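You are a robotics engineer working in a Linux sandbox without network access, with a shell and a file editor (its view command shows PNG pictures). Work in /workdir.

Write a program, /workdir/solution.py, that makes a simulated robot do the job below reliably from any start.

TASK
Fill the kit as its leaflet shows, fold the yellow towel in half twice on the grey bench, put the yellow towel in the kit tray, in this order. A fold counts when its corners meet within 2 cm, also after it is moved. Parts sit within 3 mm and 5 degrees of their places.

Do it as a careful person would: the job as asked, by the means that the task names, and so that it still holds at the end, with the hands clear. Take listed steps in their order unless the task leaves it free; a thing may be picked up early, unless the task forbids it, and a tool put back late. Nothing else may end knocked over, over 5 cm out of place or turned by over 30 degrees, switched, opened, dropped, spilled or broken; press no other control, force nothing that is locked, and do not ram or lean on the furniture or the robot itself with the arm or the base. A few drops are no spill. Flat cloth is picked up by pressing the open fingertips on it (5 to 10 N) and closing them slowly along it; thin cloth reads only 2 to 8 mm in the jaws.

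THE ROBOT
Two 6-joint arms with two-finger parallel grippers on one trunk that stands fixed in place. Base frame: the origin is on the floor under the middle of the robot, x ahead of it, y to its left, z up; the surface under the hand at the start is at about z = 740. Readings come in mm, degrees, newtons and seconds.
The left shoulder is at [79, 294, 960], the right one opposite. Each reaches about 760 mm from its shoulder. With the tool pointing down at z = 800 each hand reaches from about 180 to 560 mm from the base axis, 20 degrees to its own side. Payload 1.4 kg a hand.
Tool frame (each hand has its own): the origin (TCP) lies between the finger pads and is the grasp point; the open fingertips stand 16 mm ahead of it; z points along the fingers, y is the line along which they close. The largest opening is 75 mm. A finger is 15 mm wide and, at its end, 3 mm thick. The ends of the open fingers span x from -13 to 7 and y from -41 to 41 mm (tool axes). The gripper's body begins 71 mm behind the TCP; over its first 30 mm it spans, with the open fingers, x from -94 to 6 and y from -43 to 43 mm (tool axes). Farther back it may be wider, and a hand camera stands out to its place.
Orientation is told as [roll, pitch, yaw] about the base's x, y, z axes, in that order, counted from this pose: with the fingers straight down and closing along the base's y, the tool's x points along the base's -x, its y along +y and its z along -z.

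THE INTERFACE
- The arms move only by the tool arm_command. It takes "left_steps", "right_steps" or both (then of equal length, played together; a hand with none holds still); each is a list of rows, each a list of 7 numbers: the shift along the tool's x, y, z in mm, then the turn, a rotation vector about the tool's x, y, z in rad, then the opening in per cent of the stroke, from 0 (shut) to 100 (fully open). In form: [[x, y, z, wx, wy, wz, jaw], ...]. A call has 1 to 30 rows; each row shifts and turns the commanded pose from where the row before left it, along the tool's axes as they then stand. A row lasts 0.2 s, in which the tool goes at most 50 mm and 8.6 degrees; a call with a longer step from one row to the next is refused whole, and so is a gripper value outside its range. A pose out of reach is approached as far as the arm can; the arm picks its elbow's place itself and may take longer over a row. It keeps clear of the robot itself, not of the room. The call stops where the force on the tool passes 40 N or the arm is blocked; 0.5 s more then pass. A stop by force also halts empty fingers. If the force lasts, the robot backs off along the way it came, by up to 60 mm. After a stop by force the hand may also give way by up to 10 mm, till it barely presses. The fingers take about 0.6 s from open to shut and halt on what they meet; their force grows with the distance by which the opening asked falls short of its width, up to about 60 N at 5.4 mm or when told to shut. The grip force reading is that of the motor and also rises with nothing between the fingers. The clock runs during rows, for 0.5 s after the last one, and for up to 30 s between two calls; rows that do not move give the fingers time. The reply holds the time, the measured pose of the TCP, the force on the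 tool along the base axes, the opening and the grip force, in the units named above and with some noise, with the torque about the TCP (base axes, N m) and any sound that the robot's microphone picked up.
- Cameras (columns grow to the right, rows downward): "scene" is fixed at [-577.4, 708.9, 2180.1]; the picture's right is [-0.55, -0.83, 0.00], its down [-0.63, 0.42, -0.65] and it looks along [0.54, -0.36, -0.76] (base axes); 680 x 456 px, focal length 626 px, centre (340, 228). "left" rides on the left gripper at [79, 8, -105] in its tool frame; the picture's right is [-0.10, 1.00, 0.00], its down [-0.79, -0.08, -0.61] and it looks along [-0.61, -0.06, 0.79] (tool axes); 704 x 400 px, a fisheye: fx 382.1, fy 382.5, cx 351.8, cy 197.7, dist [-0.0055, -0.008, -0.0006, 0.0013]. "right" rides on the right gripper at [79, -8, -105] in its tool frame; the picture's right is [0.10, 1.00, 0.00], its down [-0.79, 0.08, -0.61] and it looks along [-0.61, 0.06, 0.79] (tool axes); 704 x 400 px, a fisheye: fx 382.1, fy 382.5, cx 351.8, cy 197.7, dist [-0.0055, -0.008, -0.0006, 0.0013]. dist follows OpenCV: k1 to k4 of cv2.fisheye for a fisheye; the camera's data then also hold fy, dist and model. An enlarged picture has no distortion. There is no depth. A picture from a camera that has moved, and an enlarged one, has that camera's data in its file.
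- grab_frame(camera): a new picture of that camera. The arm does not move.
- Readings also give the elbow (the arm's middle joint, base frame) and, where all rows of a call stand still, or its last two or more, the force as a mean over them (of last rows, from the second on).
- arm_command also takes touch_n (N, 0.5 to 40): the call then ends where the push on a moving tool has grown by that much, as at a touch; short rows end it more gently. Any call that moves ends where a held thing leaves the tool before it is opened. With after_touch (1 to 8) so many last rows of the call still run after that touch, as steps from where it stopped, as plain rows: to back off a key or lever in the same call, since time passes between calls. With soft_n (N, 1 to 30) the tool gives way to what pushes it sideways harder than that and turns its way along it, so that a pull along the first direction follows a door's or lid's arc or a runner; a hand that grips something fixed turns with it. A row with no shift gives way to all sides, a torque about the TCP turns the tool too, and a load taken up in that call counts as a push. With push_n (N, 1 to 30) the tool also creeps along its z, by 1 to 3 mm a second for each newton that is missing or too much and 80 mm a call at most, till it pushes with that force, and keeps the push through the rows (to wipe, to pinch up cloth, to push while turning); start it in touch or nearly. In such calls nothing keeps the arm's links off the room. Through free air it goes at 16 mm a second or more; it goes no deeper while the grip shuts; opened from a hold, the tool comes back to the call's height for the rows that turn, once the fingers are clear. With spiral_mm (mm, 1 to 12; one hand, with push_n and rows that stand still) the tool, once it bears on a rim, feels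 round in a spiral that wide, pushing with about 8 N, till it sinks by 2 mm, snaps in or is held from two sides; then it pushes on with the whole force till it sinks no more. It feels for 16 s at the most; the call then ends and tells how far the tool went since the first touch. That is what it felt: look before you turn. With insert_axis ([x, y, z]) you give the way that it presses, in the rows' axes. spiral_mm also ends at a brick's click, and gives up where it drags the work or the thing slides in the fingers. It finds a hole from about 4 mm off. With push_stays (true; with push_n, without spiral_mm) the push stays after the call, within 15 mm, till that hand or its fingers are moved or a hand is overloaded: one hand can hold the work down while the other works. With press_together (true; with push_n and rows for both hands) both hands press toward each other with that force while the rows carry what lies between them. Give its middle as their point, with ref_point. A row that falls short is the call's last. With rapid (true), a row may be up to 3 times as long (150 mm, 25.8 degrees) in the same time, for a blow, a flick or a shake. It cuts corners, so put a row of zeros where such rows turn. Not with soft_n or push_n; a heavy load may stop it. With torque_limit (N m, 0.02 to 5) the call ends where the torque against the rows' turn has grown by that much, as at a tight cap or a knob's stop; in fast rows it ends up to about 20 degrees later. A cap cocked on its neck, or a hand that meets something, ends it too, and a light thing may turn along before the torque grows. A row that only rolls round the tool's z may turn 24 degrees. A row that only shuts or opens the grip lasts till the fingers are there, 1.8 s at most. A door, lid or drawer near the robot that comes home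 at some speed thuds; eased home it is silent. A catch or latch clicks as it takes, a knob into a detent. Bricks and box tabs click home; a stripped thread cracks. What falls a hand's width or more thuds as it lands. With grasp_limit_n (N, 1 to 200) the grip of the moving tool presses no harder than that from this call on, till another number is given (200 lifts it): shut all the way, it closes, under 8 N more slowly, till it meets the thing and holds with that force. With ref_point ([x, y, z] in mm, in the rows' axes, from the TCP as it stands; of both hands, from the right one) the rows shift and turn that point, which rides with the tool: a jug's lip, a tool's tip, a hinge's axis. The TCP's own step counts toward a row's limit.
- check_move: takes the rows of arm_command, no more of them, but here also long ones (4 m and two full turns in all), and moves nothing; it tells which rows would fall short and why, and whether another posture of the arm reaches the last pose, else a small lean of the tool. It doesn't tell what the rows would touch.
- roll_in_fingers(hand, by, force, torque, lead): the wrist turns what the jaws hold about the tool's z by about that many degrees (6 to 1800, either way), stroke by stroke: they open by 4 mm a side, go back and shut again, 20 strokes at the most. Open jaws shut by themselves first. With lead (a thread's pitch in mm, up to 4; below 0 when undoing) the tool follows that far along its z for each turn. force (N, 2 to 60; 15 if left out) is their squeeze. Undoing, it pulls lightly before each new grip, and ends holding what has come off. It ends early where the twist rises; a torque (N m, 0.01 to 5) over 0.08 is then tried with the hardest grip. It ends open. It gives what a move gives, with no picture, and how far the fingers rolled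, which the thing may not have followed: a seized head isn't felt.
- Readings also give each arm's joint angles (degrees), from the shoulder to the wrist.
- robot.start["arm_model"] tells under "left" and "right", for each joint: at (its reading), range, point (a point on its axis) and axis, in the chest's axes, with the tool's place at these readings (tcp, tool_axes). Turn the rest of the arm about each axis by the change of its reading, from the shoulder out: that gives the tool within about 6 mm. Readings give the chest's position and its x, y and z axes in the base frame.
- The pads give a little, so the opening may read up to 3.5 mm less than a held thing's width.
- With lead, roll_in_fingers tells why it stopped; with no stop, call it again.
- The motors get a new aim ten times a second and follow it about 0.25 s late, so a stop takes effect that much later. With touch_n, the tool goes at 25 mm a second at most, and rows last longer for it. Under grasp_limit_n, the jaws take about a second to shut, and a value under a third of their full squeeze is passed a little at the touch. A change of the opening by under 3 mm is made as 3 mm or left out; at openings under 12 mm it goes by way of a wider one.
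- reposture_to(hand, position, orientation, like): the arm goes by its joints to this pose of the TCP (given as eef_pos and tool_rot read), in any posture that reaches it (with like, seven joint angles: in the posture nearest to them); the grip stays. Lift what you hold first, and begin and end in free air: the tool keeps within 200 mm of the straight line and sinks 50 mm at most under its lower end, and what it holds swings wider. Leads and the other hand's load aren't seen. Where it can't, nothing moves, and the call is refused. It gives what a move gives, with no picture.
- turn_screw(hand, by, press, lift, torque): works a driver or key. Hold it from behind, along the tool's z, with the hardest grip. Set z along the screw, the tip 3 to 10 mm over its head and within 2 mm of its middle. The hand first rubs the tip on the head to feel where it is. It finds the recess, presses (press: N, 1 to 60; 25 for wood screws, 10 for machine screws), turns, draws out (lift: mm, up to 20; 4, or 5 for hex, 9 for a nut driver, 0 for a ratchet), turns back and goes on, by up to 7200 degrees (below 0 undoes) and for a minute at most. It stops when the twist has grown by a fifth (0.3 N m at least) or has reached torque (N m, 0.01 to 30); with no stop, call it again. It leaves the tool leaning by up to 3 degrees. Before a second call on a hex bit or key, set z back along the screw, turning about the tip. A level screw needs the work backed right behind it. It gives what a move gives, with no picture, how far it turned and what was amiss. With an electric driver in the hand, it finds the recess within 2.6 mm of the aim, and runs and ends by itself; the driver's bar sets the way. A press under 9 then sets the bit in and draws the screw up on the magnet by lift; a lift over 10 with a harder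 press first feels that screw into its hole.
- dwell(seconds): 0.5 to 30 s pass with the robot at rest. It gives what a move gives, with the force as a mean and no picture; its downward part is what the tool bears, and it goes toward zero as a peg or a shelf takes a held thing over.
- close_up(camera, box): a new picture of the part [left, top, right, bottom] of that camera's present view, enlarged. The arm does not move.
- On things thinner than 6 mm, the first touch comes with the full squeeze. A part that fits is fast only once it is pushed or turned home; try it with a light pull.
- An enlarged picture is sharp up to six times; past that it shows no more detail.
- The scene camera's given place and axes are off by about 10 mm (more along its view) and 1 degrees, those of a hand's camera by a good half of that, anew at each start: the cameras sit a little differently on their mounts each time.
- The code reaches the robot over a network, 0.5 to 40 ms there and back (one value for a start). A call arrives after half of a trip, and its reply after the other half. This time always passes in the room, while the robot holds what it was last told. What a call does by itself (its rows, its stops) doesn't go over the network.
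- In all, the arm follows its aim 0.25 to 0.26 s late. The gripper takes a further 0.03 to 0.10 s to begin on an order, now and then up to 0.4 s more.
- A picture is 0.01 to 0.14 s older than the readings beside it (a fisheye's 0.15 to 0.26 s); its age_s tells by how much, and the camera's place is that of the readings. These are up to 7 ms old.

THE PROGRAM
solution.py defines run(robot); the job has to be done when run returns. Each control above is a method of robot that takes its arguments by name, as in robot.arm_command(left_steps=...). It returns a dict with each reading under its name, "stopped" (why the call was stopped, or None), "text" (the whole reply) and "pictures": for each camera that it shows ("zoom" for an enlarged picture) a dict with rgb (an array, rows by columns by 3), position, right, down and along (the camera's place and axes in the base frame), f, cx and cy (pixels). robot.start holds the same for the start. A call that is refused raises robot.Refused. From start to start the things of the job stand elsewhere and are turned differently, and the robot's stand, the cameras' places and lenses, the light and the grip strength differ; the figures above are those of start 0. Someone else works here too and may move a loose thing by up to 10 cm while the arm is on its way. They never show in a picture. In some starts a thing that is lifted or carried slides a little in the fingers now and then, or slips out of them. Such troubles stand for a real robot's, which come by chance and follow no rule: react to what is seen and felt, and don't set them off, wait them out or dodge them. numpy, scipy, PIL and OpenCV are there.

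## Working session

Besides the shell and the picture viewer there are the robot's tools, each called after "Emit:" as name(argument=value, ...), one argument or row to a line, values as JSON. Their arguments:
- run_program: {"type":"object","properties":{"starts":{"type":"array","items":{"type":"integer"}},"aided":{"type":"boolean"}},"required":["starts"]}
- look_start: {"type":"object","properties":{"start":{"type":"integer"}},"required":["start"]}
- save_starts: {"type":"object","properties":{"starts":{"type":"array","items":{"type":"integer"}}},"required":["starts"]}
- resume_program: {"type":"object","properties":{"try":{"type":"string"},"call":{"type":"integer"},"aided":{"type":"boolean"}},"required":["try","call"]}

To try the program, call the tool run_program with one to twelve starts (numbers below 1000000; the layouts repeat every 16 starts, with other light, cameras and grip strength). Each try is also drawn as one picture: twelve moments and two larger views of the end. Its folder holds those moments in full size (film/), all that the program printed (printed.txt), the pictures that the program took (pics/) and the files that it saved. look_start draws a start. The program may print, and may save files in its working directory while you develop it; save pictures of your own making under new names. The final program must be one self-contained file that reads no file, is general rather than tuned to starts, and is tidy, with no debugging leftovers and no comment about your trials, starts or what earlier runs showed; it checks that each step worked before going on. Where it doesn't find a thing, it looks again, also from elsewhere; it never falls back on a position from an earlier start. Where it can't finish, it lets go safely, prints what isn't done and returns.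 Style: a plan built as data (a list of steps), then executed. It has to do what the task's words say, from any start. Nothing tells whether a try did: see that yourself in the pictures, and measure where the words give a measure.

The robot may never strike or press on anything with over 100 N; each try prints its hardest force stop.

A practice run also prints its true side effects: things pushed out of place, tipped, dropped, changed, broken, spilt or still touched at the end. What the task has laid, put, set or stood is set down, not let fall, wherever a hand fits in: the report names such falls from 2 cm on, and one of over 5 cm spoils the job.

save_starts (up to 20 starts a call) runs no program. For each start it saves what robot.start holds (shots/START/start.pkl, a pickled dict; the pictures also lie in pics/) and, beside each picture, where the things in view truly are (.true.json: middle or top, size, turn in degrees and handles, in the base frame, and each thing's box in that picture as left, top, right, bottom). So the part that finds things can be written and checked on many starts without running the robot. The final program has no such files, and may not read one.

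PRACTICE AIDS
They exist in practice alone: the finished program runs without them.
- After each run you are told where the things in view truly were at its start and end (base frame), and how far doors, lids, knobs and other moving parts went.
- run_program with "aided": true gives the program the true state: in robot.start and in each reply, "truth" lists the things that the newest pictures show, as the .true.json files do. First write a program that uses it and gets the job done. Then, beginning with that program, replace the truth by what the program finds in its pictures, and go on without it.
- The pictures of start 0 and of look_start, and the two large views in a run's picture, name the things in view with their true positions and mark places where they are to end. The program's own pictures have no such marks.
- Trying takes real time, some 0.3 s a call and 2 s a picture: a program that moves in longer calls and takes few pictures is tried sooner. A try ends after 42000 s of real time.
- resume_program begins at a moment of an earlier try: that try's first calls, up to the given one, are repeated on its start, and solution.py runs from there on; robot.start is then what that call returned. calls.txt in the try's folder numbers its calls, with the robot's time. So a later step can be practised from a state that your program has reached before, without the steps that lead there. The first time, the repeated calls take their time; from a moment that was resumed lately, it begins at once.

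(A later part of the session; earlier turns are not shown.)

```bash
cd /workdir && cat src/a_base.py src/j_plan.py
```

```text
"""Fill the printing kit, fold the yellow towel twice and lay it in the kit tray.

Lengths are in mm. Places are given in the bench frame: its origin lies on the bench under the
middle of the tray as first found, x points to the tray's empty bay, y to the left and z up.
"""
import copy
import itertools
import re
from collections import Counter
from dataclasses import dataclass
from typing import Callable

import cv2
import numpy as np
from scipy import ndimage
from scipy.optimize import least_squares, linear_sum_assignment
from scipy.spatial.transform import Rotation

HANDS = ("left", "right")
BENCH_HEIGHT = 740.0
STROKE = 75.0
FINGERTIP = 16.0
LONGEST_ROW = (49.0, 8.4)
UP = np.array([0.0, 0.0, 1.0])
FINGERS_DOWN = np.diag([-1.0, 1.0, -1.0])


class Failure(Exception):
    """A step that could not be done."""


# ---------------------------------------------------------------- geometry

def turn(vector):
    return Rotation.from_rotvec(vector).as_matrix()


def turn_vector(matrix):
    return Rotation.from_matrix(matrix).as_rotvec()


def yawed(degrees):
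    return turn(np.radians(degrees) * UP)


def pose(position, axes=np.eye(3)):
    result = np.zeros(np.broadcast_shapes(np.shape(position)[:-1], axes.shape[:-2]) + (4, 4))
    result[..., :3, :3], result[..., :3, 3], result[..., 3, 3] = axes, position, 1
    return result


def twist(values):
    """The pose made of a shift and a rotation vector in degrees."""
    return pose(values[:3], turn(np.radians(values[3:])))


def inverse(frame):
    return np.linalg.inv(frame)


def apply(frame, points):
    return np.asarray(points, float) @ frame[:3, :3].T + frame[:3, 3]


def apply_each(frames, points):
    return points @ np.swapaxes(frames[..., :3, :3], -1, -2) + frames[..., None, :3, 3]


def shifted(frame, shift):
    return pose(shift) @ frame


def at_height(frame, z):
    return shifted(frame, (z - frame[2, 3]) * UP)


def blend(first, second, share):
    axes = first[:3, :3] @ turn(share * turn_vector(first[:3, :3].T @ second[:3, :3]))
    return pose(first[:3, 3] + share * (second[:3, 3] - first[:3, 3]), axes)


def gap(first, second):
    """Distance and angle (degrees) between two poses."""
    step = inverse(first) @ second
    return length(step[:3, 3]), np.degrees(length(turn_vector(step[:3, :3])))


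def length(vector):
    return np.linalg.norm(vector, axis=-1)


def unit(vector):
    return vector / (length(vector)[..., None] + 1e-12)


def outside(*excesses):
    """Distance from a box, given how far a point lies beyond each pair of its faces."""
    excess = np.stack(np.broadcast_arrays(*excesses), -1)
    return length(np.maximum(excess, 0)) + np.minimum(excess.max(-1), 0)


def left_of(vector):
    return np.stack([-vector[..., 1], vector[..., 0]], -1)


def heading(vector):
    return np.degrees(np.arctan2(vector[..., 1], vector[..., 0]))


def toward(degrees):
    return np.stack([np.cos(np.radians(degrees)), np.sin(np.radians(degrees))], -1)


def wrapped(degrees, period=360):
    return (degrees + period / 2) % period - period / 2


def raised(xy, z=0.0):
    xy = np.asarray(xy, float)[..., :2]
    return np.concatenate([xy, np.full(xy.shape[:-1] + (1,), z)], -1)


def levelled(frame):
    """The frame as it would stand upright on the bench."""
    return pose(raised(frame[:3, 3]), yawed(heading(frame[:3, 0])))


def grid(low, high, step):
    xs, ys = (np.arange(a, b + step / 2, step) for a, b in zip(low, high))
    return np.stack(np.meshgrid(xs, ys, indexing="ij"), -1)


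def hand_axes(yaw, lean=0.0, roll=0.0):
    """Fingers down, closing across `yaw`; they lean toward `yaw` and roll toward its left."""
    angles = np.stack(np.broadcast_arrays(yaw, roll, np.negative(lean)), -1)
    return Rotation.from_euler("ZXY", angles, degrees=True).as_matrix() @ FINGERS_DOWN


# ---------------------------------------------------------------- cameras

def sample(image, pixels):
    pixels = np.asarray(pixels, np.float32)
    rows = pixels.reshape(-1, 1, 2) if pixels.ndim == 2 else pixels
    values = cv2.remap(image, rows[..., 0], rows[..., 1], cv2.INTER_LINEAR)
    return values[:, 0] if pixels.ndim == 2 else values


def gripper_hulls(opening, back=58):
    """Corner points of both fingers and of their rail, in the tool frame."""
    inner = opening / 2
    finger = np.array([[7, inner, 16], [7, inner + 3, 16], [-13, inner, 16], [-13, inner + 3, 16],
                       [7, inner, -52], [7, inner + 28, -52], [-back, inner, -52], [-back, inner + 28, -52]])
    half = max(inner + 28, 45)
    rail = np.array(list(itertools.product((7, -94), np.linspace(-half, half, 5), (-56, -100))))
    return [finger, finger * [1, -1, 1], rail]


class View:
    """A picture with its lens and its camera's pose."""

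    def __init__(self, picture, frame=None):
        axes = np.array([picture["right"], picture["down"], picture["along"]]).T
        self.read_frame = pose(picture["position"], turn(turn_vector(axes)))
        self.frame = self.read_frame if frame is None else frame
        self.rgb = np.asarray(picture["rgb"], np.uint8)
        self.size = np.array(self.rgb.shape[1::-1])
        self.focal = np.array([picture["f"], picture.get("fy", picture["f"])])
        self.centre = np.array([picture["cx"], picture["cy"]]) - 0.5
        self.fisheye = np.r_[picture["dist"][::-1], 1] if picture.get("model") == "fisheye" else None
        self.clear = np.ones(self.rgb.shape[:2], np.float32)

    @property
    def eye(self):
        return self.frame[:3, 3]

    def pixels(self, local):
        """Pixels of points given in the camera's own axes."""
        if self.fisheye is None:
            return local[..., :2] / np.maximum(local[..., 2:], 1.0) * self.focal + self.centre
        angle = np.arctan2(length(local[..., :2]), local[..., 2])[..., None]
        return unit(local[..., :2]) * angle * np.polyval(self.fisheye, angle ** 2) * self.focal + self.centre

    def project(self, points):
        return self.pixels(apply(inverse(self.frame), points))

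    def rays(self, pixels):
        flat = (np.asarray(pixels, float) - self.centre) / self.focal
        radius = length(flat)[..., None]
        angle = np.arctan(radius)
        for _ in range(0 if self.fisheye is None else 6):
            angle = radius / np.polyval(self.fisheye, angle ** 2)
        return np.concatenate([unit(flat) * np.sin(angle), np.cos(angle)], -1) @ self.frame[:3, :3].T

    def onto(self, pixels, z):
        rays = self.rays(pixels)
        return self.eye + rays * (z - self.eye[2]) / np.minimum(rays[..., 2:], -1e-3)

    def hide(self, points, margin):
        """Mark the outline of these points as hidden."""
        hull = cv2.convexHull(np.clip(self.project(points), -9000, 9000).astype(np.int32))
        cv2.fillConvexPoly(self.clear, hull, 0)
        cv2.polylines(self.clear, [hull], True, 0, max(1, int(2 * margin)))

    def colours(self, points):
        """The colour seen at each point, and whether the point is in plain view."""
        pixels = self.project(points)
        return sample(self.rgb, pixels), sample(self.clear, pixels) > 0.99


# ---------------------------------------------------------------- arms

class Arm:
    """Kinematics of one arm, with the errors of its readings as learnt from its camera.

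    Angles are those of the six moving joints in radians, counted from a straight, level arm.
    """

    JOINTS = [0, 1, 3, 4, 5, 6]
    # Expected size of the errors: stand (mm, degrees), joints 2 to 6, camera mount, sag.
    ERROR_SIZE = np.array([60, 60, 4, 0.5, 0.5, 10, 0.5, 0.7, 3, 3, 3, 6, 6, 6, 0.5, 0.5, 0.5,
                           0.4, 0.4, 0.4, 0.3])
    USUAL_SAG = np.array([0.4, -0.2, 0.9, 0.4])
    STIFFNESS = np.array([80, 80, 80, 10, 10, 10]) * 1000.0
    FRICTION = np.radians([0.15, 0.4, 0.35, 0.28, 0.1, 0.2])
    # Balls (tool frame x, y, z, radius) that the robot keeps off its own body.
    GUARD = np.array([[x, side * y, z, radius] for side in (-1, 1) for x, y, z, radius in (
        (-9, 3, 4, 32), (-80, 27, -65, 27), (-5, 35, -58, 21), (-94, 18, -97, 8),
        (91, 9, -127, 12), (-45, 0, -168, 35))])
    # Radii of the same balls, of the wrist's two motors and of the arm behind them, that the two arms keep apart.
    BALL_RADII = np.array([15, 9, 9, 12, 17, 43] * 2 + [55, 53] + [40] * 4 + [55] * 3)

    def __init__(self, hand, start):
        model = start["arm_model"][hand]
        chest = np.array(start["chest position"])
        points = np.array(model["point"])[self.JOINTS] + chest
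        tool = pose(model["tcp"] + chest, turn(turn_vector(np.array(model["tool_axes"]).T)))
        wrist = points[5] + tool[:3, 2] * ((points[4] - points[5]) @ tool[:3, 2])
        self.hand = hand
        self.pivot = raised(points[0], points[1][2])
        self.links = length(np.diff([self.pivot, *points[1:4], wrist], axis=0))
        self.wrist = apply(inverse(tool), wrist)
        mirrored = -np.sign(model["axis"][0][2])
        travel = np.radians(np.array(model["range"]).T - model["at"])[:, self.JOINTS]
        self.limits = self.inverse_kinematics(tool) + np.sort(travel * [mirrored, 1, 1, 1, mirrored, mirrored], 0)
        self.lens = View(start["pictures"][hand])
        self.jaw = STROKE
        self.note(start)
        self.forget_command()
        self.read_mount = inverse(self.read_tool) @ self.lens.read_frame
        self.rough_stand = pose(-BENCH_HEIGHT * UP)
        self.set_errors(np.zeros(len(self.ERROR_SIZE)))
        self.calibrated = False

    def note(self, reply):
        if self.hand + "_eef_pos" in reply:
            axes = Rotation.from_euler("xyz", reply[self.hand + "_tool_rot"], degrees=True).as_matrix()
            self.read_tool = pose(reply[self.hand + "_eef_pos"], axes @ FINGERS_DOWN)
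            self.width, self.squeeze = reply[self.hand + "_width"], reply[self.hand + "_grip_force"]

    def forget_command(self):
        self.command, self.lead = self.read_tool, np.zeros(6)

    def rows_through(self, tools, openings):
        """Command rows through these poses, one each; every joint is led by as much as friction holds it back."""
        commands, last = [self.command], self.inverse_kinematics(self.command) - self.lead
        for angles in self.allowed(self.angles_for(np.array(tools))):
            self.lead, last = np.clip(self.lead + 4 * (angles - last), -self.FRICTION, self.FRICTION), angles
            command = self.forward_kinematics(angles + self.lead)
            commands.append(blend(commands[-1], command, 1 / max(1, *np.divide(gap(commands[-1], command), LONGEST_ROW))))
        self.command = commands[-1]
        steps = inverse(commands[:-1]) @ commands[1:]
        jaws = np.broadcast_to(openings, len(tools)) * 100 / STROKE
        rows = np.c_[steps[:, :3, 3], turn_vector(steps[:, :3, :3]), np.clip(jaws, 0, 100)]
        return np.where(abs(rows) < 1e-8, 0, rows)

    def set_errors(self, errors):
        self.errors = errors
        self.stand = self.rough_stand @ pose(self.pivot) @ twist(errors[:6]) @ pose(-self.pivot)
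        self.offsets = np.radians(np.r_[0, errors[6:11]])
        self.mount = self.read_mount @ twist(errors[11:17])
        self.sag = np.radians(self.USUAL_SAG + errors[17:])

    def inverse_kinematics(self, tool):
        wrist = tool[..., :3, :3] @ self.wrist + tool[..., :3, 3] - self.pivot
        azimuth = np.arctan2(wrist[..., 1], wrist[..., 0])
        axes = turn(-azimuth[..., None] * UP) @ tool[..., :3, :3] @ FINGERS_DOWN
        pitch = np.arctan2(axes[..., 0, 2], axes[..., 2, 2]) + np.pi / 2
        offset, upper, fore, hand = self.links
        out = length(wrist[..., :2]) - offset - hand * np.cos(pitch)
        down = -wrist[..., 2] - hand * np.sin(pitch)
        elbow = np.arccos(np.clip((out ** 2 + down ** 2 - upper ** 2 - fore ** 2) / (2 * upper * fore), -1, 1))
        shoulder = np.arctan2(down, out) - np.arctan2(fore * np.sin(elbow), upper + fore * np.cos(elbow))
        return np.stack([-azimuth, shoulder, elbow, pitch - shoulder - elbow,
                         -np.arcsin(np.clip(axes[..., 1, 2], -1, 1)),
                         np.arctan2(axes[..., 1, 0], axes[..., 1, 1])], -1)

    def forward_kinematics(self, angles):
        slopes = np.cumsum(angles[..., 1:4], -1)
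        out, down = self.links[0] + np.cos(slopes) @ self.links[1:], np.sin(slopes) @ self.links[1:]
        wrist = np.stack([out * np.cos(angles[..., 0]), -out * np.sin(angles[..., 0]), -down], -1)
        hand = Rotation.from_euler("YXZ", np.concatenate([slopes[..., 2:] - np.pi / 2, angles[..., 4:]], -1))
        axes = turn(-angles[..., :1] * UP) @ hand.as_matrix() @ FINGERS_DOWN
        return pose(self.pivot + wrist - axes @ self.wrist, axes)

    def deviation(self, angles):
        """True joint angles less the read ones."""
        levers = np.cos(np.cumsum(angles[..., 1:4], -1))
        side, pitch = angles[..., 4], angles[..., 1:4].sum(-1)
        loads = np.stack([levers @ [1, 0.7, 0.3] - 1, levers[..., 1:] @ [1, 0.4] - 1,
                          levers[..., 2] * (0.4 + 0.6 * np.cos(side)), -np.sin(side) * np.sin(pitch)], -1)
        result = np.zeros_like(angles) + self.offsets
        result[..., 1:5] += self.sag * loads
        return result

    def true_pose(self, read_tool):
        angles = self.inverse_kinematics(read_tool)
        return self.stand @ self.forward_kinematics(angles + self.deviation(angles))

    def angles_for(self, tool):
        """The joint readings at which the tool truly has this pose."""
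        angles = self.inverse_kinematics(inverse(self.stand) @ tool)
        return angles - self.deviation(angles - self.deviation(angles))

    def allowed(self, angles):
        """The nearest angles that keep off the joints' ends and off a stretched elbow."""
        return np.clip(angles, self.limits[0] + np.radians([1, 1, 22, 1, 1, 1]), self.limits[1] - np.radians(1))

    def slack(self, tool):
        """Degrees left to the nearest joint limit or to a stretched elbow; negative out of reach."""
        angles = self.angles_for(np.asarray(tool))
        room = np.minimum(angles - self.limits[0], self.limits[1] - angles).min(-1)
        return np.degrees(np.minimum(room, angles[..., 2] - np.radians(16)))

    def body_room(self, tool):
        """Distance of the hand from the robot's own platform, shoulders and mast."""
        x, y, z = np.moveaxis(apply_each(inverse(self.stand) @ tool, self.GUARD[:, :3]), -1, 0)
        platform = outside(x - 158, abs(y) - 432, abs(z - 828) - 33)
        shoulders = outside(np.hypot(x - 60, abs(y) - 300) - 55, abs(z - 920) - 60)
        return (np.min([platform, shoulders, np.hypot(x, y) - 60], 0) - self.GUARD[:, 3]).min(-1)

    def balls(self, tools):
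        """The middles of the balls that cover the hand and the arm, for each tool pose."""
        angles = self.angles_for(tools)
        slopes = np.cumsum(angles[:, 1:4], -1)
        slopes = np.c_[slopes, slopes[:, 2] - np.pi / 2]
        stations = np.subtract.outer([4, 2.15, 1.8, 1.6, 1.4, 1.2, 1, 0.75, 0.5], np.arange(4))
        links = (np.r_[self.links[1:], 64] * np.clip(stations, 0, 1)).T
        out, down = self.links[0] + np.cos(slopes) @ links, np.sin(slopes) @ links
        forearm = np.stack([out * np.cos(angles[:, :1]), -out * np.sin(angles[:, :1]), -down], -1)
        return np.concatenate([apply_each(tools, self.GUARD[:, :3]), apply(self.stand, self.pivot + forearm)], 1)

    def preloaded(self, tool, force):
        """The pose to aim at so that the fingertips, held at `tool`, exert this force."""
        angles = self.angles_for(tool)
        tips = self.true_pose(self.forward_kinematics(angles + 1e-4 * np.eye(7, 6))) @ [0, 0, FINGERTIP, 1]
        torques = (tips[:6, :3] - tips[6, :3]) @ force / 1e-4
        return self.true_pose(self.forward_kinematics(angles + torques / self.STIFFNESS))

    @property
    def tool(self):
        return self.true_pose(self.read_tool)

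    @property
    def aim(self):
        """Where the tool was last sent."""
        return self.true_pose(self.forward_kinematics(self.inverse_kinematics(self.command) - self.lead))

    @property
    def shoulder(self):
        return apply(self.stand, self.pivot)

    def bearing(self, point):
        return heading(np.asarray(point)[..., :2] - self.shoulder[:2])

    def outline(self, opening):
        """Points on the outside of the hand and its camera, in the tool frame."""
        camera = self.mount[:3, 3] + np.array(list(itertools.product((-18, 22), (-20, 20), (-24, 8))))
        wrist = self.wrist + np.array(list(itertools.product((-55, 55), (-55, 55), (0,))))
        return np.vstack(gripper_hulls(opening) + [camera, wrist])

    def joint_path(self, tools):
        """Poses a row apart that lead through these poses with the joints turning evenly."""
        corners = self.allowed(self.angles_for(np.array(tools)))
        angles = np.vstack([np.linspace(*ends, 200) for ends in zip(corners, corners[1:])])
        fine = self.true_pose(self.forward_kinematics(angles))
        steps = inverse(fine[:-1]) @ fine[1:]
        effort = np.cumsum(np.maximum(length(steps[:, :3, 3]) / 38, length(turn_vector(steps[:, :3, :3])) / 0.11))
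        return fine[1:][np.searchsorted(effort, np.linspace(0, effort[-1], int(effort[-1]) + 2)[1:])]

    def calibrate(self, sightings):
        """Fit the errors to pairs of read and true camera poses; returns each pair's misfit."""
        read, true = (np.array(frames) for frames in zip(*sightings))
        if len(sightings) == 1:
            self.rough_stand = levelled(true[0]) @ inverse(levelled(read[0])) @ pose(-BENCH_HEIGHT * UP)
        ahead = pose([0, 0, 220])

        def misfits(errors):
            self.set_errors(errors)
            off = inverse(true @ ahead) @ self.true_pose(read @ inverse(self.read_mount)) @ self.mount @ ahead
            return np.c_[off[:, :3, 3] / 0.5, np.degrees(turn_vector(off[:, :3, :3])) / 0.15]

        def residuals(errors):
            return np.r_[misfits(errors).ravel(), errors / self.ERROR_SIZE]

        best = least_squares(residuals, self.errors, x_scale=self.ERROR_SIZE, method="lm", ftol=1e-4)
        return np.sqrt(np.mean(misfits(best.x) ** 2, 1))


def arms_apart(first, second):
    """The room between two arms, each given with its tool poses, for every pair of poses."""
    ones, others = (arm.balls(tools) for arm, tools in (first, second))
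    distances = length(ones[:, None, :, None] - others[:, None])
    return (distances - np.add.outer(Arm.BALL_RADII, Arm.BALL_RADII)).min((2, 3))


class Rig:
    """Moves the arms and takes pictures, all in the bench frame."""

    def __init__(self, robot):
        self.robot = robot
        self.left, self.right = self.arms = [Arm(hand, robot.start) for hand in HANDS]

    def other(self, arm):
        return self.right if arm is self.left else self.left

    def call(self, control, **arguments):
        reply = getattr(self.robot, control)(**arguments)
        for arm in self.arms:
            arm.note(reply)
        return reply

    def play(self, rows, **options):
        """Send rows for one or both arms; returns why they were stopped, if they were."""
        steps = {arm.hand + "_steps": values.tolist() for arm, values in rows.items()}
        reply = self.call("arm_command", **steps, **options)
        for arm, values in rows.items():
            arm.jaw = values[-1, 6] * STROKE / 100
        for arm in self.arms:
            if reply["stopped"] or f"{arm.hand} hand out of reach" in reply["text"]:
                arm.forget_command()
        return reply["stopped"]

    def follow(self, paths, openings=None, **options):
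        """Take each arm through its poses, a row each; cloth that brushes off the fingers does not end the move."""
        done, count = 0, max(map(len, paths.values()))
        jaws = openings or {arm: [arm.jaw] * count for arm in paths}
        while done < count:
            part = slice(done, done + 30)
            stopped = self.play({arm: arm.rows_through(paths[arm][part], jaws[arm][part]) for arm in paths}, **options)
            loss = re.search(r"row (\d+).*left the tool", stopped or "")
            if stopped and not loss:
                return
            done += max(int(loss[1]) - 1, 1) if loss else 30

    def move(self, paths, step=39.0, rest=0, **options):
        """Take each arm in straight lines through its poses, the arms keeping time."""
        corners = {arm: [arm.aim, *path] for arm, path in paths.items()}
        fine = {arm: [] for arm in paths}
        for k in range(max(map(len, paths.values()))):
            spans = np.array([gap(*path[k:k + 2]) for path in corners.values()])
            count = max(1, int(np.ceil((spans / [step, 6.5]).max())))
            for arm, path in corners.items():
                fine[arm] += [blend(*path[k:k + 2], (i + 1) / count) for i in range(count)]
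        self.follow({arm: path + path[-1:] * rest for arm, path in fine.items()}, **options)

    def settle(self, goals, tolerance=1.5, tries=3):
        """Make up for what friction leaves undone."""
        for _ in range(tries):
            misses = {arm: (goal - arm.tool)[:3, 3] for arm, goal in goals.items()}
            SETTLE.append(round(float(max(map(length, misses.values()))), 1))
            if max(map(length, misses.values())) <= tolerance:
                return
            self.move({arm: [shifted(arm.aim, 0.7 * miss)] for arm, miss in misses.items()}, step=3, rest=1)

    def set_jaws(self, openings, **options):
        self.play({arm: np.array([[0] * 6 + [100 * openings[arm] / STROKE]] * 2) for arm in openings}, **options)

    def bear_down(self, arms, newtons):
        """Press on what the hands touch with this force."""
        self.move({arm: [arm.preloaded(arm.tool, -newtons * UP)] for arm in arms}, step=6, rest=1)

    def look(self, arm, at=None):
        """A picture from the hand's camera, enlarged round the points `at` if given."""
        if at is None:
            picture = self.call("grab_frame", camera=arm.hand)["pictures"][arm.hand]
        else:
            pixels = arm.lens.pixels(apply(inverse(arm.tool @ arm.mount), at))
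            low = np.clip(pixels.min(0), 0, arm.lens.size - 40)
            high = np.clip(pixels.max(0), low + 40, arm.lens.size)
            box = [int(value) for value in (*low, *high)]
            picture = self.call("close_up", camera=arm.hand, box=box)["pictures"]["zoom"]
        view = View(picture)
        view.frame = arm.tool @ arm.mount @ inverse(arm.read_tool @ arm.read_mount) @ view.read_frame
        for hull in gripper_hulls(arm.width):
            view.hide(apply(arm.tool, hull), view.focal[0] * (0.02 if arm.calibrated else 0.06))
        return view


# ---------------------------------------------------------------- the plan

def let_go(work):
    """Lower whatever the hands hold, release it and rise clear."""
    for arm in work.arms:
        arm.forget_command()
    laden = [arm for arm in work.arms if holds(arm)]
    if laden:
        overhang = BENCH[0, 0] + 150 - min(arm.tool[0, 3] for arm in laden)
        if work.towel is not None and overhang > 0:
            busy = [arm for arm in work.arms if not work.is_parked(arm)]
            work.move({arm: [shifted(arm.tool, [overhang, 0, 10])] for arm in busy or laden}, step=20)
        lowered = {arm: [at_height(arm.tool, min(arm.tool[2, 3], GRIP_HEIGHT - PAD_AHEAD))] for arm in laden}
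        work.move(lowered, step=10, touch_n=12)
        work.set_jaws({arm: arm.width + JAW_SPARE if work.towel is None else 60 for arm in laden})
    low = [arm for arm in work.arms if arm.tool[2, 3] < 80]
    if low:
        work.move({arm: [drawn_back(arm.tool), at_height(work.outward(arm, drawn_back(arm.tool), 60 * (len(low) - 1)), 110)]
                   for arm in low}, step=12)


def clear_hands(work):
    for arm in work.arms:
        work.park(arm)


@dataclass(frozen=True)
class Step:
    """One step of the plan. When it fails, the work is taken up again `back` steps before it."""

    task: str
    action: Callable
    arguments: tuple = ()
    back: int = 0
    tries: int = 2


JOB = [
    Step("find the kit tray", find_tray),
    Step("calibrate the left arm", calibrate_arm, ("left",)),
    Step("calibrate the right arm", calibrate_arm, ("right",)),
    Step("find the leaflet", find_leaflet),
    Step("read the leaflet", read_leaflet, back=1),
    Step("find the kit's parts", find_parts),
    Step("put the ink jars in their pockets", fill_pockets, ("jar",), back=1, tries=3),
    Step("put the stamps in their pockets", fill_pockets, ("stamp",), back=2, tries=3),
    Step("check the kit", check_kit, back=3, tries=3),
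    Step("slide the tray aside", make_room),
    Step("spread the towel", spread_towel, tries=8),
    Step("smooth the towel", smooth_towel, back=1, tries=12),
    Step("fold the towel once", fold_once, back=2, tries=5),
    Step("check the first fold", check_fold, back=3, tries=6),
    Step("fold the towel again", fold_again, back=1, tries=5),
    Step("turn the folded towel toward the tray", turn_stack, back=5, tries=5),
    Step("check the second fold", check_stack, back=6, tries=6),
    Step("put the towel in the tray", stow_towel, back=7, tries=6),
    Step("pat the towel's corners flat", pat_towel),
    Step("check the towel in the tray", check_tray, back=9, tries=4),
]
TIDYING = [
    Step("slide the tray back", fetch_tray),
    Step("take the hands clear", clear_hands),
]


def execute(work, plan):
    """Work through the plan; returns the steps that are left undone."""
    position, failures = 0, Counter()
    while position < len(plan):
        step = plan[position]
        try:
            step.action(work, *step.arguments)
            position += 1
        except (Failure, work.robot.Refused) as trouble:
            print(f"Trouble in the step '{step.task}': {trouble}.")
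            let_go(work)
            failures[step] += 1
            if failures[step] == step.tries:
                break
            position -= step.back
    return plan[position:]


def run(robot):
    work = Workplace(robot)
    undone = execute(work, JOB) + execute(work, TIDYING)
    print("Not done: " + "; ".join(step.task for step in undone) if undone else "The job is done.")
```

```bash
cd /workdir && cat src/g_towel.py src/h_cloth.py
```

```text
# ---------------------------------------------------------------- seeing the towel

TOWEL_SIDES = (315.0, 335.0)
TOWEL_SIDE = np.mean(TOWEL_SIDES)
# An outline's corners are rounded, so its diagonal falls a little short of the cloth's.
TOWEL_DIAGONAL = np.hypot(*TOWEL_SIDES) - 7
LAYER = 1.15
CELL = 2.0


@dataclass
class Corner:
    """A corner of an outline: its tip, where its two sides would meet, their angle and the heading that halves it."""

    tip: np.ndarray
    apex: np.ndarray
    angle: float
    inward: float

    @property
    def bluntness(self):
        return float((self.tip - self.apex) @ toward(self.inward))

    @property
    def doubt(self):
        """How unlike one of the towel's own corners it is."""
        return abs(self.angle - 88) / (15 if self.angle > 88 else 30) + max(self.bluntness - 6, 0) / 5


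class Shape:
    """The towel's outline on the bench: points a cell apart, running anticlockwise, and its share of the open towel's area."""

    def __init__(self, mask, origin, trailing, convex, ignored):
        self.trailing = trailing
        contours = cv2.findContours(np.uint8(mask), cv2.RETR_EXTERNAL, cv2.CHAIN_APPROX_NONE)[0]
        contour = max(contours, key=cv2.contourArea)
        contour = cv2.convexHull(contour, clockwise=True) if convex else contour
        points = origin + CELL * contour[:, 0, ::-1]
        run = np.cumsum(length(points - np.roll(points, 1, 0)))
        points = [np.interp(np.arange(0, run[-1], CELL), run, axis, period=run[-1]) for axis in points.T]
        self.points = ndimage.gaussian_filter1d(points, 1.2, mode="wrap").T
        self.free = ~ndimage.maximum_filter(ignored, 7)[tuple(np.int32((self.points - origin) / CELL).T)]
        self.share = cv2.contourArea(contour) * (CELL / TOWEL_SIDE) ** 2

    def depth(self, points):
        """How far inside the outline each point lies."""
        return np.array([cv2.pointPolygonTest(np.float32(self.points), point, True) for point in points.tolist()])

    def chords(self, inset):
        """Pairs of places along the trailing rim, those first that span the longest straight piece of it.

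        Cloth that has hung and been trailed ends in its own hems on that side, never in a crease.
        """
        places = grid(self.points.min(0), self.points.max(0), 3).reshape(-1, 2)
        places, chords = places[self.depth(places) > inset], []
        for outward, slack in itertools.product(self.trailing + np.arange(-76, 77, 4), (8, 20, 40, 70) if len(places) else ()):
            rim = places[places @ toward(outward) > (places @ toward(outward)).max() - slack]
            ends = rim[np.argmax(rim @ toward(outward + np.array([-65, 65])).T, 0)]
            span, depths = length(ends[1] - ends[0]), self.depth(np.linspace(*ends, 20)) - inset
            if span > 105:
                chords.append((min(span, 840 - 2 * span) - 2.5 * depths.max() + depths.min(), ends))
        return [ends for _, ends in sorted(chords, key=lambda chord: -chord[0])]

    def corners(self):
        def chord(first, last):
            return unit(np.roll(self.points, -last, 0) - np.roll(self.points, -first, 0))

        bend = wrapped(heading(chord(0, 14)) - heading(chord(-14, 0)))
        corners = []
        for k in np.flatnonzero((bend > 28) & (bend == ndimage.maximum_filter1d(bend, 31, mode="wrap"))):
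            near, before, after = np.roll(self.points, 12 - k, 0)[:25], chord(-28, -12)[k], chord(12, 28)[k]
            angle = 180 - wrapped(heading(after) - heading(before))
            inward = heading(after) + angle / 2
            apex = near[0] + before * np.linalg.lstsq(np.c_[before, after], near[-1] - near[0], rcond=0.1)[0][0]
            corners.append(Corner(near[np.argmin(near @ toward(inward))], apex, angle, inward))
        return corners

    def quadrangle(self):
        """The corners of the outline's rectangle, anticlockwise from the right end of the crease."""
        frame, size, _ = self.rectangle()
        apexes = apply(frame, raised(size / 2 * [[-1, -1], [1, -1], [1, 1], [-1, 1]]))[:, :2]
        return [Corner(self.points[np.argmin(self.points @ toward(inward))], apex, 90, inward)
                for apex, inward in zip(apexes, heading(frame[:3, 0]) + np.arange(45, 360, 90))]

    def dog_ear(self, corner):
        """How much broader the outline is at this corner than a tip that lies out can make it."""
        end = self.points[(self.points - corner.tip) @ toward(corner.inward) < 6]
        return np.ptp(end @ toward(corner.inward + 90)) - 31

    def rectangle(self):
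        """The rectangle along the outline's sides: its frame, its size and how far the outline strays from it."""
        middle, size, yaw = cv2.minAreaRect(np.float32(self.points))

        def strays(values):
            x, y, _ = apply(inverse(pose(raised(values[:2]), yawed(values[2]))), raised(self.points[self.free])).T
            return outside(abs(x) - values[3] / 2, abs(y) - values[4] / 2)

        usual = self.trailing + wrapped(yaw - self.trailing, 90)
        size = size[::-1] if round((yaw - usual) / 90) % 2 else size
        best = least_squares(strays, [*middle, usual, *size], loss="cauchy", f_scale=2.0).x
        return pose(raised(best[:2]), yawed(best[2])), best[3:], abs(strays(best)).max()


def local_mean(values, mask, spread):
    weights = cv2.GaussianBlur(np.float32(mask), (0, 0), spread / CELL)
    return cv2.GaussianBlur(np.float32(values * mask), (0, 0), spread / CELL) / (weights + 1e-9)


def towel_cells(work, view, cells, steepness):
    """Which cells of the bench this picture shows, and which of them the towel covers."""
    for order, frame in known_frames(work, None).items():
        view.hide(body_points(order.kind, frame, 3), 2)
    for arm in work.arms:
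        for hull in gripper_hulls(arm.width) + [arm.outline(0)[-12:-4]]:
            if apply(inverse(view.frame) @ arm.tool, hull)[:, 2].min() > 40:
                view.hide(apply(arm.tool, hull), 6)
        for middle in arm.balls(arm.tool[None])[0, -7:]:
            if apply(inverse(view.frame), middle)[2] > 70:
                view.hide(middle + 55 * np.r_[view.frame[:3, :2].T, -view.frame[:3, :2].T], 6)
    pixels, picture = view.project(cells), balanced(work, view)
    colours = sample(picture, pixels)
    seen = (sample(view.clear, pixels) > 0.99) & (unit(view.eye - cells)[..., 2] > steepness)
    seen &= work.leaflet_room(cells) > 4
    view.hide(tray_box(work.tray), 3)
    on_bench = seen & (sample(view.clear, pixels) > 0.99)
    saturation = length(chroma(colours)) * seen
    dyed = on_bench & (saturation > 0.55 * np.median(np.r_[saturation[on_bench & (saturation > 0.33)], 0.6]))
    dyed = cv2.morphologyEx(np.uint8(dyed), cv2.MORPH_OPEN, np.ones((3, 3))) > 0
    away = ndimage.distance_transform_edt(~dyed) * CELL
    red, green, blue = np.moveaxis(colours, -1, 0)
    white = np.zeros_like(dyed)
    for channel, brightest in zip((green, blue), picture.max((0, 1))[1:]):
        bench = local_mean(channel, on_bench & (away > 12), 20)
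        white |= on_bench & (away < 22) & (channel > np.clip((bench + brightest) / 2, 1.06 * bench, 1.22 * bench))
    # The tray's wood is yellowish too, but pale where it is lit.
    yellowness = np.maximum(green - blue, red - green) * seen
    in_tray = ~on_bench & (yellowness > 0.62 * np.median(np.r_[yellowness[yellowness > 0.5], [0.8] * 500]))
    return seen, dyed | white | in_tray


def see_towel(work, level=2.0, convex=False, beyond=None):
    """Look at the towel from above, first where it is expected, till all its outline is seen.

    With the frame `beyond` the right hand stays where it is, and only the cloth ahead of that frame counts.
    """
    cells = raised(grid(*BENCH + [[4], [-4]], CELL), level)
    ignored = np.zeros(cells.shape[:2], bool) if beyond is None else apply(inverse(beyond), cells)[..., 0] < 0
    unknown = (work.leaflet_room(cells) > 12) & (parts_room(work, cells, None) > 40) & ~ignored
    mask, votes = np.zeros(cells.shape[:2], bool), np.zeros(cells.shape[:2])
    wanted = work.towel_area
    for _ in range(10):
        wanted = wanted[work.random.permutation(len(wanted))[:80]]
        arm = work.left
        if beyond is None:
            arm = min(work.arms, key=lambda arm: length(wanted.mean(0) + [0, 200, 0] - arm.shoulder))
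            work.park(work.other(arm))
        if not work.face(arm, wanted, border=14, within=650, steepness=0.72).any() and mask.any():
            break
        work.tag = 'towel'
        seen, cloth = towel_cells(work, work.look(arm), cells, 0.55)
        votes, unknown = votes + 2 * cloth - seen, unknown & ~seen
        mask = ndimage.binary_fill_holes(ndimage.binary_closing(votes > 0, iterations=2)) & ~ignored
        labels, _ = ndimage.label(ndimage.binary_opening(mask, iterations=2))
        sizes = np.bincount(labels.ravel(), minlength=2)[1:] * CELL ** 2
        mask = (labels == np.argmax(sizes) + 1) & (sizes.max() > 2500)
        away = ndimage.distance_transform_edt(~mask) * CELL * mask.any()
        if (unknown & ~mask & (away < 7)).sum() < 10:
            break
        wanted = cells[unknown & (away < 70)]
    if not mask.any():
        raise Failure("the towel is nowhere to be seen")
    work.towel = Shape(mask, cells[0, 0, :2], work.towel_trailing, convex, ignored | (cells[..., 0] < BENCH[0, 0] + 12))
    work.towel_area = cells[(away > 10) & (away < 20)]
    VIEWS[-1].update(shape=work.towel.points)
    show(work)


# ---------------------------------------------------------------- handling cloth

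PINCH_FORCE, PINCH_SPAN, PINCH_INSET = 7.0, 58.0, 36.0
# Turns of a hand about the axes of a hanger, those that disturb the cloth least coming first.
NUDGE_COST = np.array([1, 0.3, 1.3])
NUDGES = np.array(sorted(itertools.product(range(-72, 73, 8), repeat=3), key=lambda angles: length(NUDGE_COST * angles)))
IMPOSSIBLE = 1000


def tip_pose(place, axes):
    """The hand's pose with the lowest edge of its fingertips at this place."""
    drop = np.minimum(axes[..., 2, 0] * 7, axes[..., 2, 0] * -13)
    return pose(place - FINGERTIP * axes[..., 2] - drop[..., None] * UP, axes)


def hand_room(work, arm, tools, opening=20.0):
    """How freely the hand can take each pose; negative where it cannot."""
    room = np.minimum(arm.slack(tools) - 2, arm.body_room(tools) - 8)
    shape = hand_points(arm, opening)
    points, margin = apply_each(tools[room > 0], shape), np.where(shape[:, 2] > -20, -10, 8)
    rooms = [points[..., 2] - margin, work.leaflet_room(points) - 10, work.tray_room(points) - margin / 2,
             parts_room(work, points, None) - 4]
    room[room > 0] = np.minimum(room[room > 0], np.min(rooms, (0, 2), initial=10))
    return room


def cheapest(choices):
    """Given each hand's poses with their costs: the best set in which the arms keep apart, and its cost."""
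    picks = {arm: np.argsort(costs)[:90] for arm, (_, costs) in choices.items()}
    tools, costs = ([choices[arm][column][pick] for arm, pick in picks.items()] for column in (0, 1))
    total = costs[0]
    if len(choices) == 2:
        total = np.add.outer(*costs) + crowding(arms_apart(*zip(choices, tools)) / 3 - 7)
    best = np.unravel_index(np.argmin(total), total.shape)
    return {arm: poses[k] for arm, poses, k in zip(choices, tools, best)}, total[best]


def crowding(room):
    """The cost of having so little room."""
    return 5 * np.maximum(5 - room, 0) + IMPOSSIBLE * (room <= 0)


def eased(work, tools, bar=np.eye(4)):
    """The poses nearest to these that the hands can take with their fingertips in the same places."""
    for count, enough in ((1, 15), (300, IMPOSSIBLE), (len(NUDGES), np.inf)):
        turns = bar[:3, :3] @ turn(np.radians(NUDGES[:count])) @ bar[:3, :3].T
        choices = {}
        for arm, tool in tools.items():
            poses = pose(apply(tool, FINGERTIP * UP), turns @ tool[:3, :3]) @ pose(-FINGERTIP * UP)
            choices[arm] = poses, length(NUDGES[:count] * NUDGE_COST) + crowding(hand_room(work, arm, poses))
        best, cost = cheapest(choices)
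        if cost < enough:
            break
    return best


def glide(work, stations, step, rest=0, bar=np.eye(4)):
    """Take the fingertips through these sets of poses, the hands turning only as far as they must."""
    path = [{arm: arm.aim for arm in stations[0]}]
    for station in stations:
        tools = eased(work, station, bar)
        if max(gap(path[-1][arm], tools[arm])[1] for arm in tools) > 12:
            path.append(eased(work, {arm: blend(path[-1][arm], tools[arm], 0.5) for arm in tools}, bar))
        path.append(tools)
    work.move({arm: [tools[arm] for tools in path[1:]] for arm in path[0]}, step, rest)
    if max(gap(arm.tool, tool)[0] for arm, tool in path[-1].items()) > 35:
        raise Failure("the hands did not get where they were sent")


def pinches(work, arm, place, axes, yaws, tilt=0.0):
    """Poses with their costs for a pinch along one of the headings `axes`, the middle one for choice.

    The hand faces roughly one of the `yaws`; `tilt` lowers the finger at the back.
    """
    axis, yaw, lean = (values.ravel() for values in np.meshgrid(axes, yaws, np.arange(-30, 55, 3)))
    tilts = turn(np.radians(tilt) * raised(toward(axis - 90)))
    tools = tip_pose(place, tilts @ hand_axes(axis + 90 * np.sign(wrapped(yaw - axis)), lean))
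    room = np.minimum(hand_room(work, arm, tools, 55), arm.slack(shifted(tools, 40 * UP)))
    return tools, abs(lean) + 1.7 * abs(axis - np.mean(axes)) + 12 * abs(arm.angles_for(tools)[:, 5]) + crowding(room)


def plan_pinch(work, places, axes, yaws, play=0, hands=None):
    """The best hands and poses for pinches at one or two places on the bench, or None."""
    places, slews = raised(places), np.arange(-play, play + 1, 10)
    places[:, 2] = TRAY_FLOOR * (work.tray_room(places + UP) < 0)
    teams = [arms for arms in itertools.permutations(hands or work.arms, len(places))
             if (places[0] - places[-1]) @ (arms[0].shoulder - arms[-1].shoulder) >= 0]
    plans = [cheapest({arm: pinches(work, arm, place, axis + slews, yaw)
                       for arm, place, axis, yaw in zip(arms, places, axes, yaws)}) for arms in teams]
    tools, cost = min(plans, key=lambda plan: plan[1])
    return tools if cost < IMPOSSIBLE else None


def holds(arm):
    return arm.squeeze > 1.2 and arm.width > 1.5


def hover(work, tools, openings):
    """Bring the open hands over these poses, each from its own side."""
    for arm in work.arms:
        if arm not in tools:
            work.park(arm)
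    above = eased(work, {arm: work.outward(arm, shifted(tools[arm], 85 * UP), 120 * (len(tools) - 1)) for arm in tools})
    for arm, opening in zip(tools, np.broadcast_to(openings, len(tools))):
        arm.jaw = opening
    for arm in sorted(above, key=work.is_parked):
        work.reach(arm, above[arm], 120)
    work.move({arm: [shifted(tool, 55 * UP)] for arm, tool in tools.items()}, step=20, rest=1)


def pinch(work, tools, openings=PINCH_SPAN, anchor=None):
    """Press the open fingertips on the cloth and gather it into a ridge; a hand that misses tries again, opened wider."""
    hover(work, tools, openings)
    for _ in range(3):
        work.move({arm: [shifted(tool, 12 * UP)] for arm, tool in tools.items()}, step=20, rest=1)
        work.move({arm: [shifted(tool, UP)] for arm, tool in tools.items()}, step=6)
        work.bear_down(tools, PINCH_FORCE)
        if anchor is not None:
            ways = {arm: unit(raised(arm.tool[:3, 1]) * (arm.tool[:3, 1] @ (anchor - arm.tool[:3, 3]))) for arm in tools}
            work.move({arm: [arm.preloaded(arm.tool, PINCH_FORCE * (0.3 * way - UP))] for arm, way in ways.items()}, step=6)
        clamp(work, tools, anchor)
        tools = {arm: tool for arm, tool in tools.items() if not holds(arm)}
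        if not tools:
            return
        full(work, *tools)
        work.move({arm: [shifted(tool, 25 * UP)] for arm, tool in tools.items()}, step=12)
        work.set_jaws({arm: STROKE for arm in tools})
    raise Failure("the fingers did not catch the cloth")


def work_jaws(work, arms, opening, anchor=None):
    """Take the jaws slowly to this opening; the finger nearer to the point `anchor` stays in its place."""
    count, paths, openings = int(max(abs(arm.jaw - opening) for arm in arms) / 4.4) + 1, {}, {}
    for arm in arms:
        way = arm.aim[:3, 1] * [1, 1, abs(arm.aim[2, 1]) > 0.4]
        way *= 0 if anchor is None else np.sign(way @ (anchor - arm.aim[:3, 3]))
        openings[arm] = [*np.linspace(arm.jaw, opening, count)[1:], opening, opening]
        paths[arm] = [shifted(arm.aim, (arm.jaw - jaw) / 2 * way) for jaw in openings[arm]]
    work.follow(paths, openings, grasp_limit_n=9)


def clamp(work, arms, anchor=None):
    """Shut the jaws gently on the cloth, and harder where it resists."""
    work_jaws(work, arms, 0, anchor)
    log('pinch', *[(a.hand[0], a.width) for a in arms])
    wads = {arm: 0 for arm in arms if arm.width > 7}
    if wads:
        work.set_jaws(wads, grasp_limit_n=35)
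        log('wad', *[a.width for a in wads])


class Hanger:
    """The hands that hold the cloth, moved as one rigid bar.

    The bar's frame lies midway between the fingertips, with y along the bar; the cloth trails along x.
    """

    def __init__(self, work, arms, trailing):
        tips = [apply(arm.tool, FINGERTIP * UP) for arm in arms]
        if len(tips) == 2:
            trailing += wrapped(heading(tips[0] - tips[1]) + 90 - trailing, 180)
        self.work = work
        self.frame = pose(raised(np.mean(tips, 0)), yawed(trailing))
        self.hands = {arm: inverse(at_height(self.frame, tip[2])) @ arm.tool for arm, tip in zip(arms, tips)}
        self.sides = {arm: np.sign(round(apply(hand, FINGERTIP * UP)[1])) for arm, hand in self.hands.items()}

    @property
    def place(self):
        return self.frame[:2, 3]

    @property
    def loaded(self):
        return all(map(holds, self.hands))

    def go(self, frames, step=25.0, rest=0):
        """Carry the bar through these frames."""
        spans = [(*ends, int(max(np.divide(gap(*ends), (170, 35)))) + 1) for ends in zip([self.frame, *frames], frames)]
        frames = [blend(first, second, (k + 1) / count) for first, second, count in spans for k in range(count)]
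        glide(self.work, [{arm: frame @ hand for arm, hand in self.hands.items()} for frame in frames], step, rest, frames[-1])
        self.frame = frames[-1]

    def widen(self, distance):
        self.hands = {arm: shifted(hand, [0, self.sides[arm] * distance / 2, 0]) for arm, hand in self.hands.items()}

    def turn_hands(self, axes):
        """Turn each hand about its fingertips to these axes of the bar's frame."""
        self.hands = {arm: pose(apply(hand, FINGERTIP * UP), axes[arm]) @ pose(-FINGERTIP * UP) for arm, hand in self.hands.items()}

    def tighten(self):
        """Draw the hands apart till the cloth holds them back; returns how far apart they are then."""
        for _ in range(10):
            self.widen(24)
            self.go([self.frame], 6, 1)
            asked, span = (length(np.subtract(*(apply(tool, FINGERTIP * UP) for tool in tools)))
                           for tools in (self.hands.values(), [arm.tool for arm in self.hands]))
            if asked - span > 11 or not self.loaded:
                break
        log('taut', asked, span)
        self.widen(span - asked - 3)
        return span

    def trail(self, end, stations, step):
        """Trail the cloth onto the bench toward the frame `end`; a station is a distance from it, a height and a tilt."""
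        frames = [end @ twist([x, 0, z, 0, -tilt, 0]) for x, z, tilt in stations]
        self.go(frames[:1], 22, 4)
        log('bar', tips(self.work, levelled(self.frame)), rel(levelled(self.frame)))
        say(self.work, 'hung')
        self.go(frames[1:], step, 1)
        say(self.work, 'laid')
        self.work.expect_towel(end, [-50, -180], [stations[0][1] + 20, 180])

    def withdraw(self):
        """Rise from the cloth and feel that none of it has stayed between the fingers."""
        self.widen(90)
        self.go([at_height(levelled(self.frame), 110)])
        self.work.set_jaws({arm: 0 for arm in self.hands}, grasp_limit_n=200)
        say(self.work, 'free')
        if any(map(holds, self.hands)):
            raise Failure("the cloth clings to the fingers")

    def lay_out(self, end, hang, run):
        """Lay out cloth that hangs that far down over the distance `run`, and smooth out the pinched ridges.

        The hands come down toward the cloth, so that a drooping corner is not tucked under; that leaves a pleat.
        """
        beyond = end @ pose([40, 0, 0])
        tools = {arm: beyond @ hand for arm, hand in self.hands.items()}
        tools, cost = cheapest({arm: pinches(self.work, arm, raised(apply(tool, FINGERTIP * UP)),
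                                             heading(tool[:3, 1]) + np.arange(-60, 61, 10), heading(tool[:3, 1]) - 90)
                                for arm, tool in tools.items()})
        log('release', round(cost), told(tools))
        self.hands = {arm: inverse(beyond) @ tool for arm, tool in tools.items()}
        stations = [(run, hang + 30), (run - 30, hang - 10), (0.8 * hang, 0.75 * hang), (0.48 * hang, 0.45 * hang), (20, 55)]
        self.trail(end, [(min(x, run), z, 0) for x, z in stations], 25)
        self.widen(-16)
        self.go([end @ pose([30, 0, 36]), end @ pose([60, 0, 3])], 7)
        self.work.bear_down(self.hands, 4)
        work_jaws(self.work, self.hands, STROKE, apply(end, [hang, 0, 0]))
        say(self.work, 'open')
        self.go([end @ pose(45 * UP)], 12)
        self.withdraw()

    def double(self, end, hang, run, clearance, tilt):
        """Lift cloth by its middle till its halves hang together, and draw it down flat over the distance `run`.

        The ends brush the bench for a long way first, so that no corner is tucked under.
        """
        self.go([at_height(self.frame, z) for z in (60, hang + 35)], 15)
        log('lifted', told({arm: arm.tool for arm in self.hands}), tips(self.work, levelled(self.frame)), rel(levelled(self.frame)))
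        self.go([end @ pose([run, 0, hang + 30])], 22)
        stations = [(run, hang + clearance, 0), (run - 20, hang - 3, 0), (run - 75, hang - 27, 0.2), (20, 18, 1), (0, 9, 1)]
        self.trail(end, np.array(stations) * [1, 1, tilt], 15)


def smooth(work, tips, slack, middle):
    """Draw two opposite corners of the open towel apart by `slack`, and brush their tips outward and flat.

    The corner that lies nearer to the point `middle` goes farther.
    """
    ways = unit(tips - tips[::-1])
    axis = heading(ways[0])
    tools = plan_pinch(work, tips - 34 * ways, [axis] * 2, [(axis - 90, axis + 90)] * 2, 60)
    if tools is None:
        raise Failure("the towel's corners cannot be reached")
    log('smooth', told(tools), round(slack))
    draws = np.clip(slack / 2 + ways @ (middle - tips.mean(0)), 0, slack)

    def station(distances, z):
        shifts = raised(np.c_[distances] * ways, z)
        return eased(work, {arm: shifted(tool, shift) for (arm, tool), shift in zip(tools.items(), shifts)})

    def pressing(distances):
        return {arm: arm.preloaded(tool, -5 * UP) for arm, tool in station(distances, 0).items()}

    hover(work, tools, 0)
    for stations in ([station(0, 15), station(0, 2), pressing(0), pressing(0), pressing(draws)],
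                     [station(draws + x, z) for x, z in ((0, 6), (30, 5), (28, 1))] + [pressing(draws + 28)]):
        work.move({arm: [poses[arm] for poses in stations] for arm in tools}, step=8, rest=1)
        say(work, 'stroked')
    glide(work, [station(draws + 28, z) for z in (20, 90)], 20)


def pat(work, corner, sweep=False):
    """Press a corner of the cloth flat; with `sweep`, first brush it outward in case it has turned over."""
    way = toward(corner.inward)
    tools = plan_pinch(work, [corner.apex + 18 * way], [corner.inward], [corner.inward + np.array([-90, 90])], 80)
    if tools:
        stations = [(48, 40), (48, 7), (26, 9), (8, 14), (-2, 8), (-4, 3)] if sweep else [(0, 25), (0, 4)]
        hover(work, tools, 0)
        work.move({arm: [shifted(tool, raised(x * way, z)) for x, z in stations] for arm, tool in tools.items()}, 7, 1)
        work.bear_down(tools, 4)
        work.move({arm: [shifted(tool, 60 * UP)] for arm, tool in tools.items()}, step=12)
```

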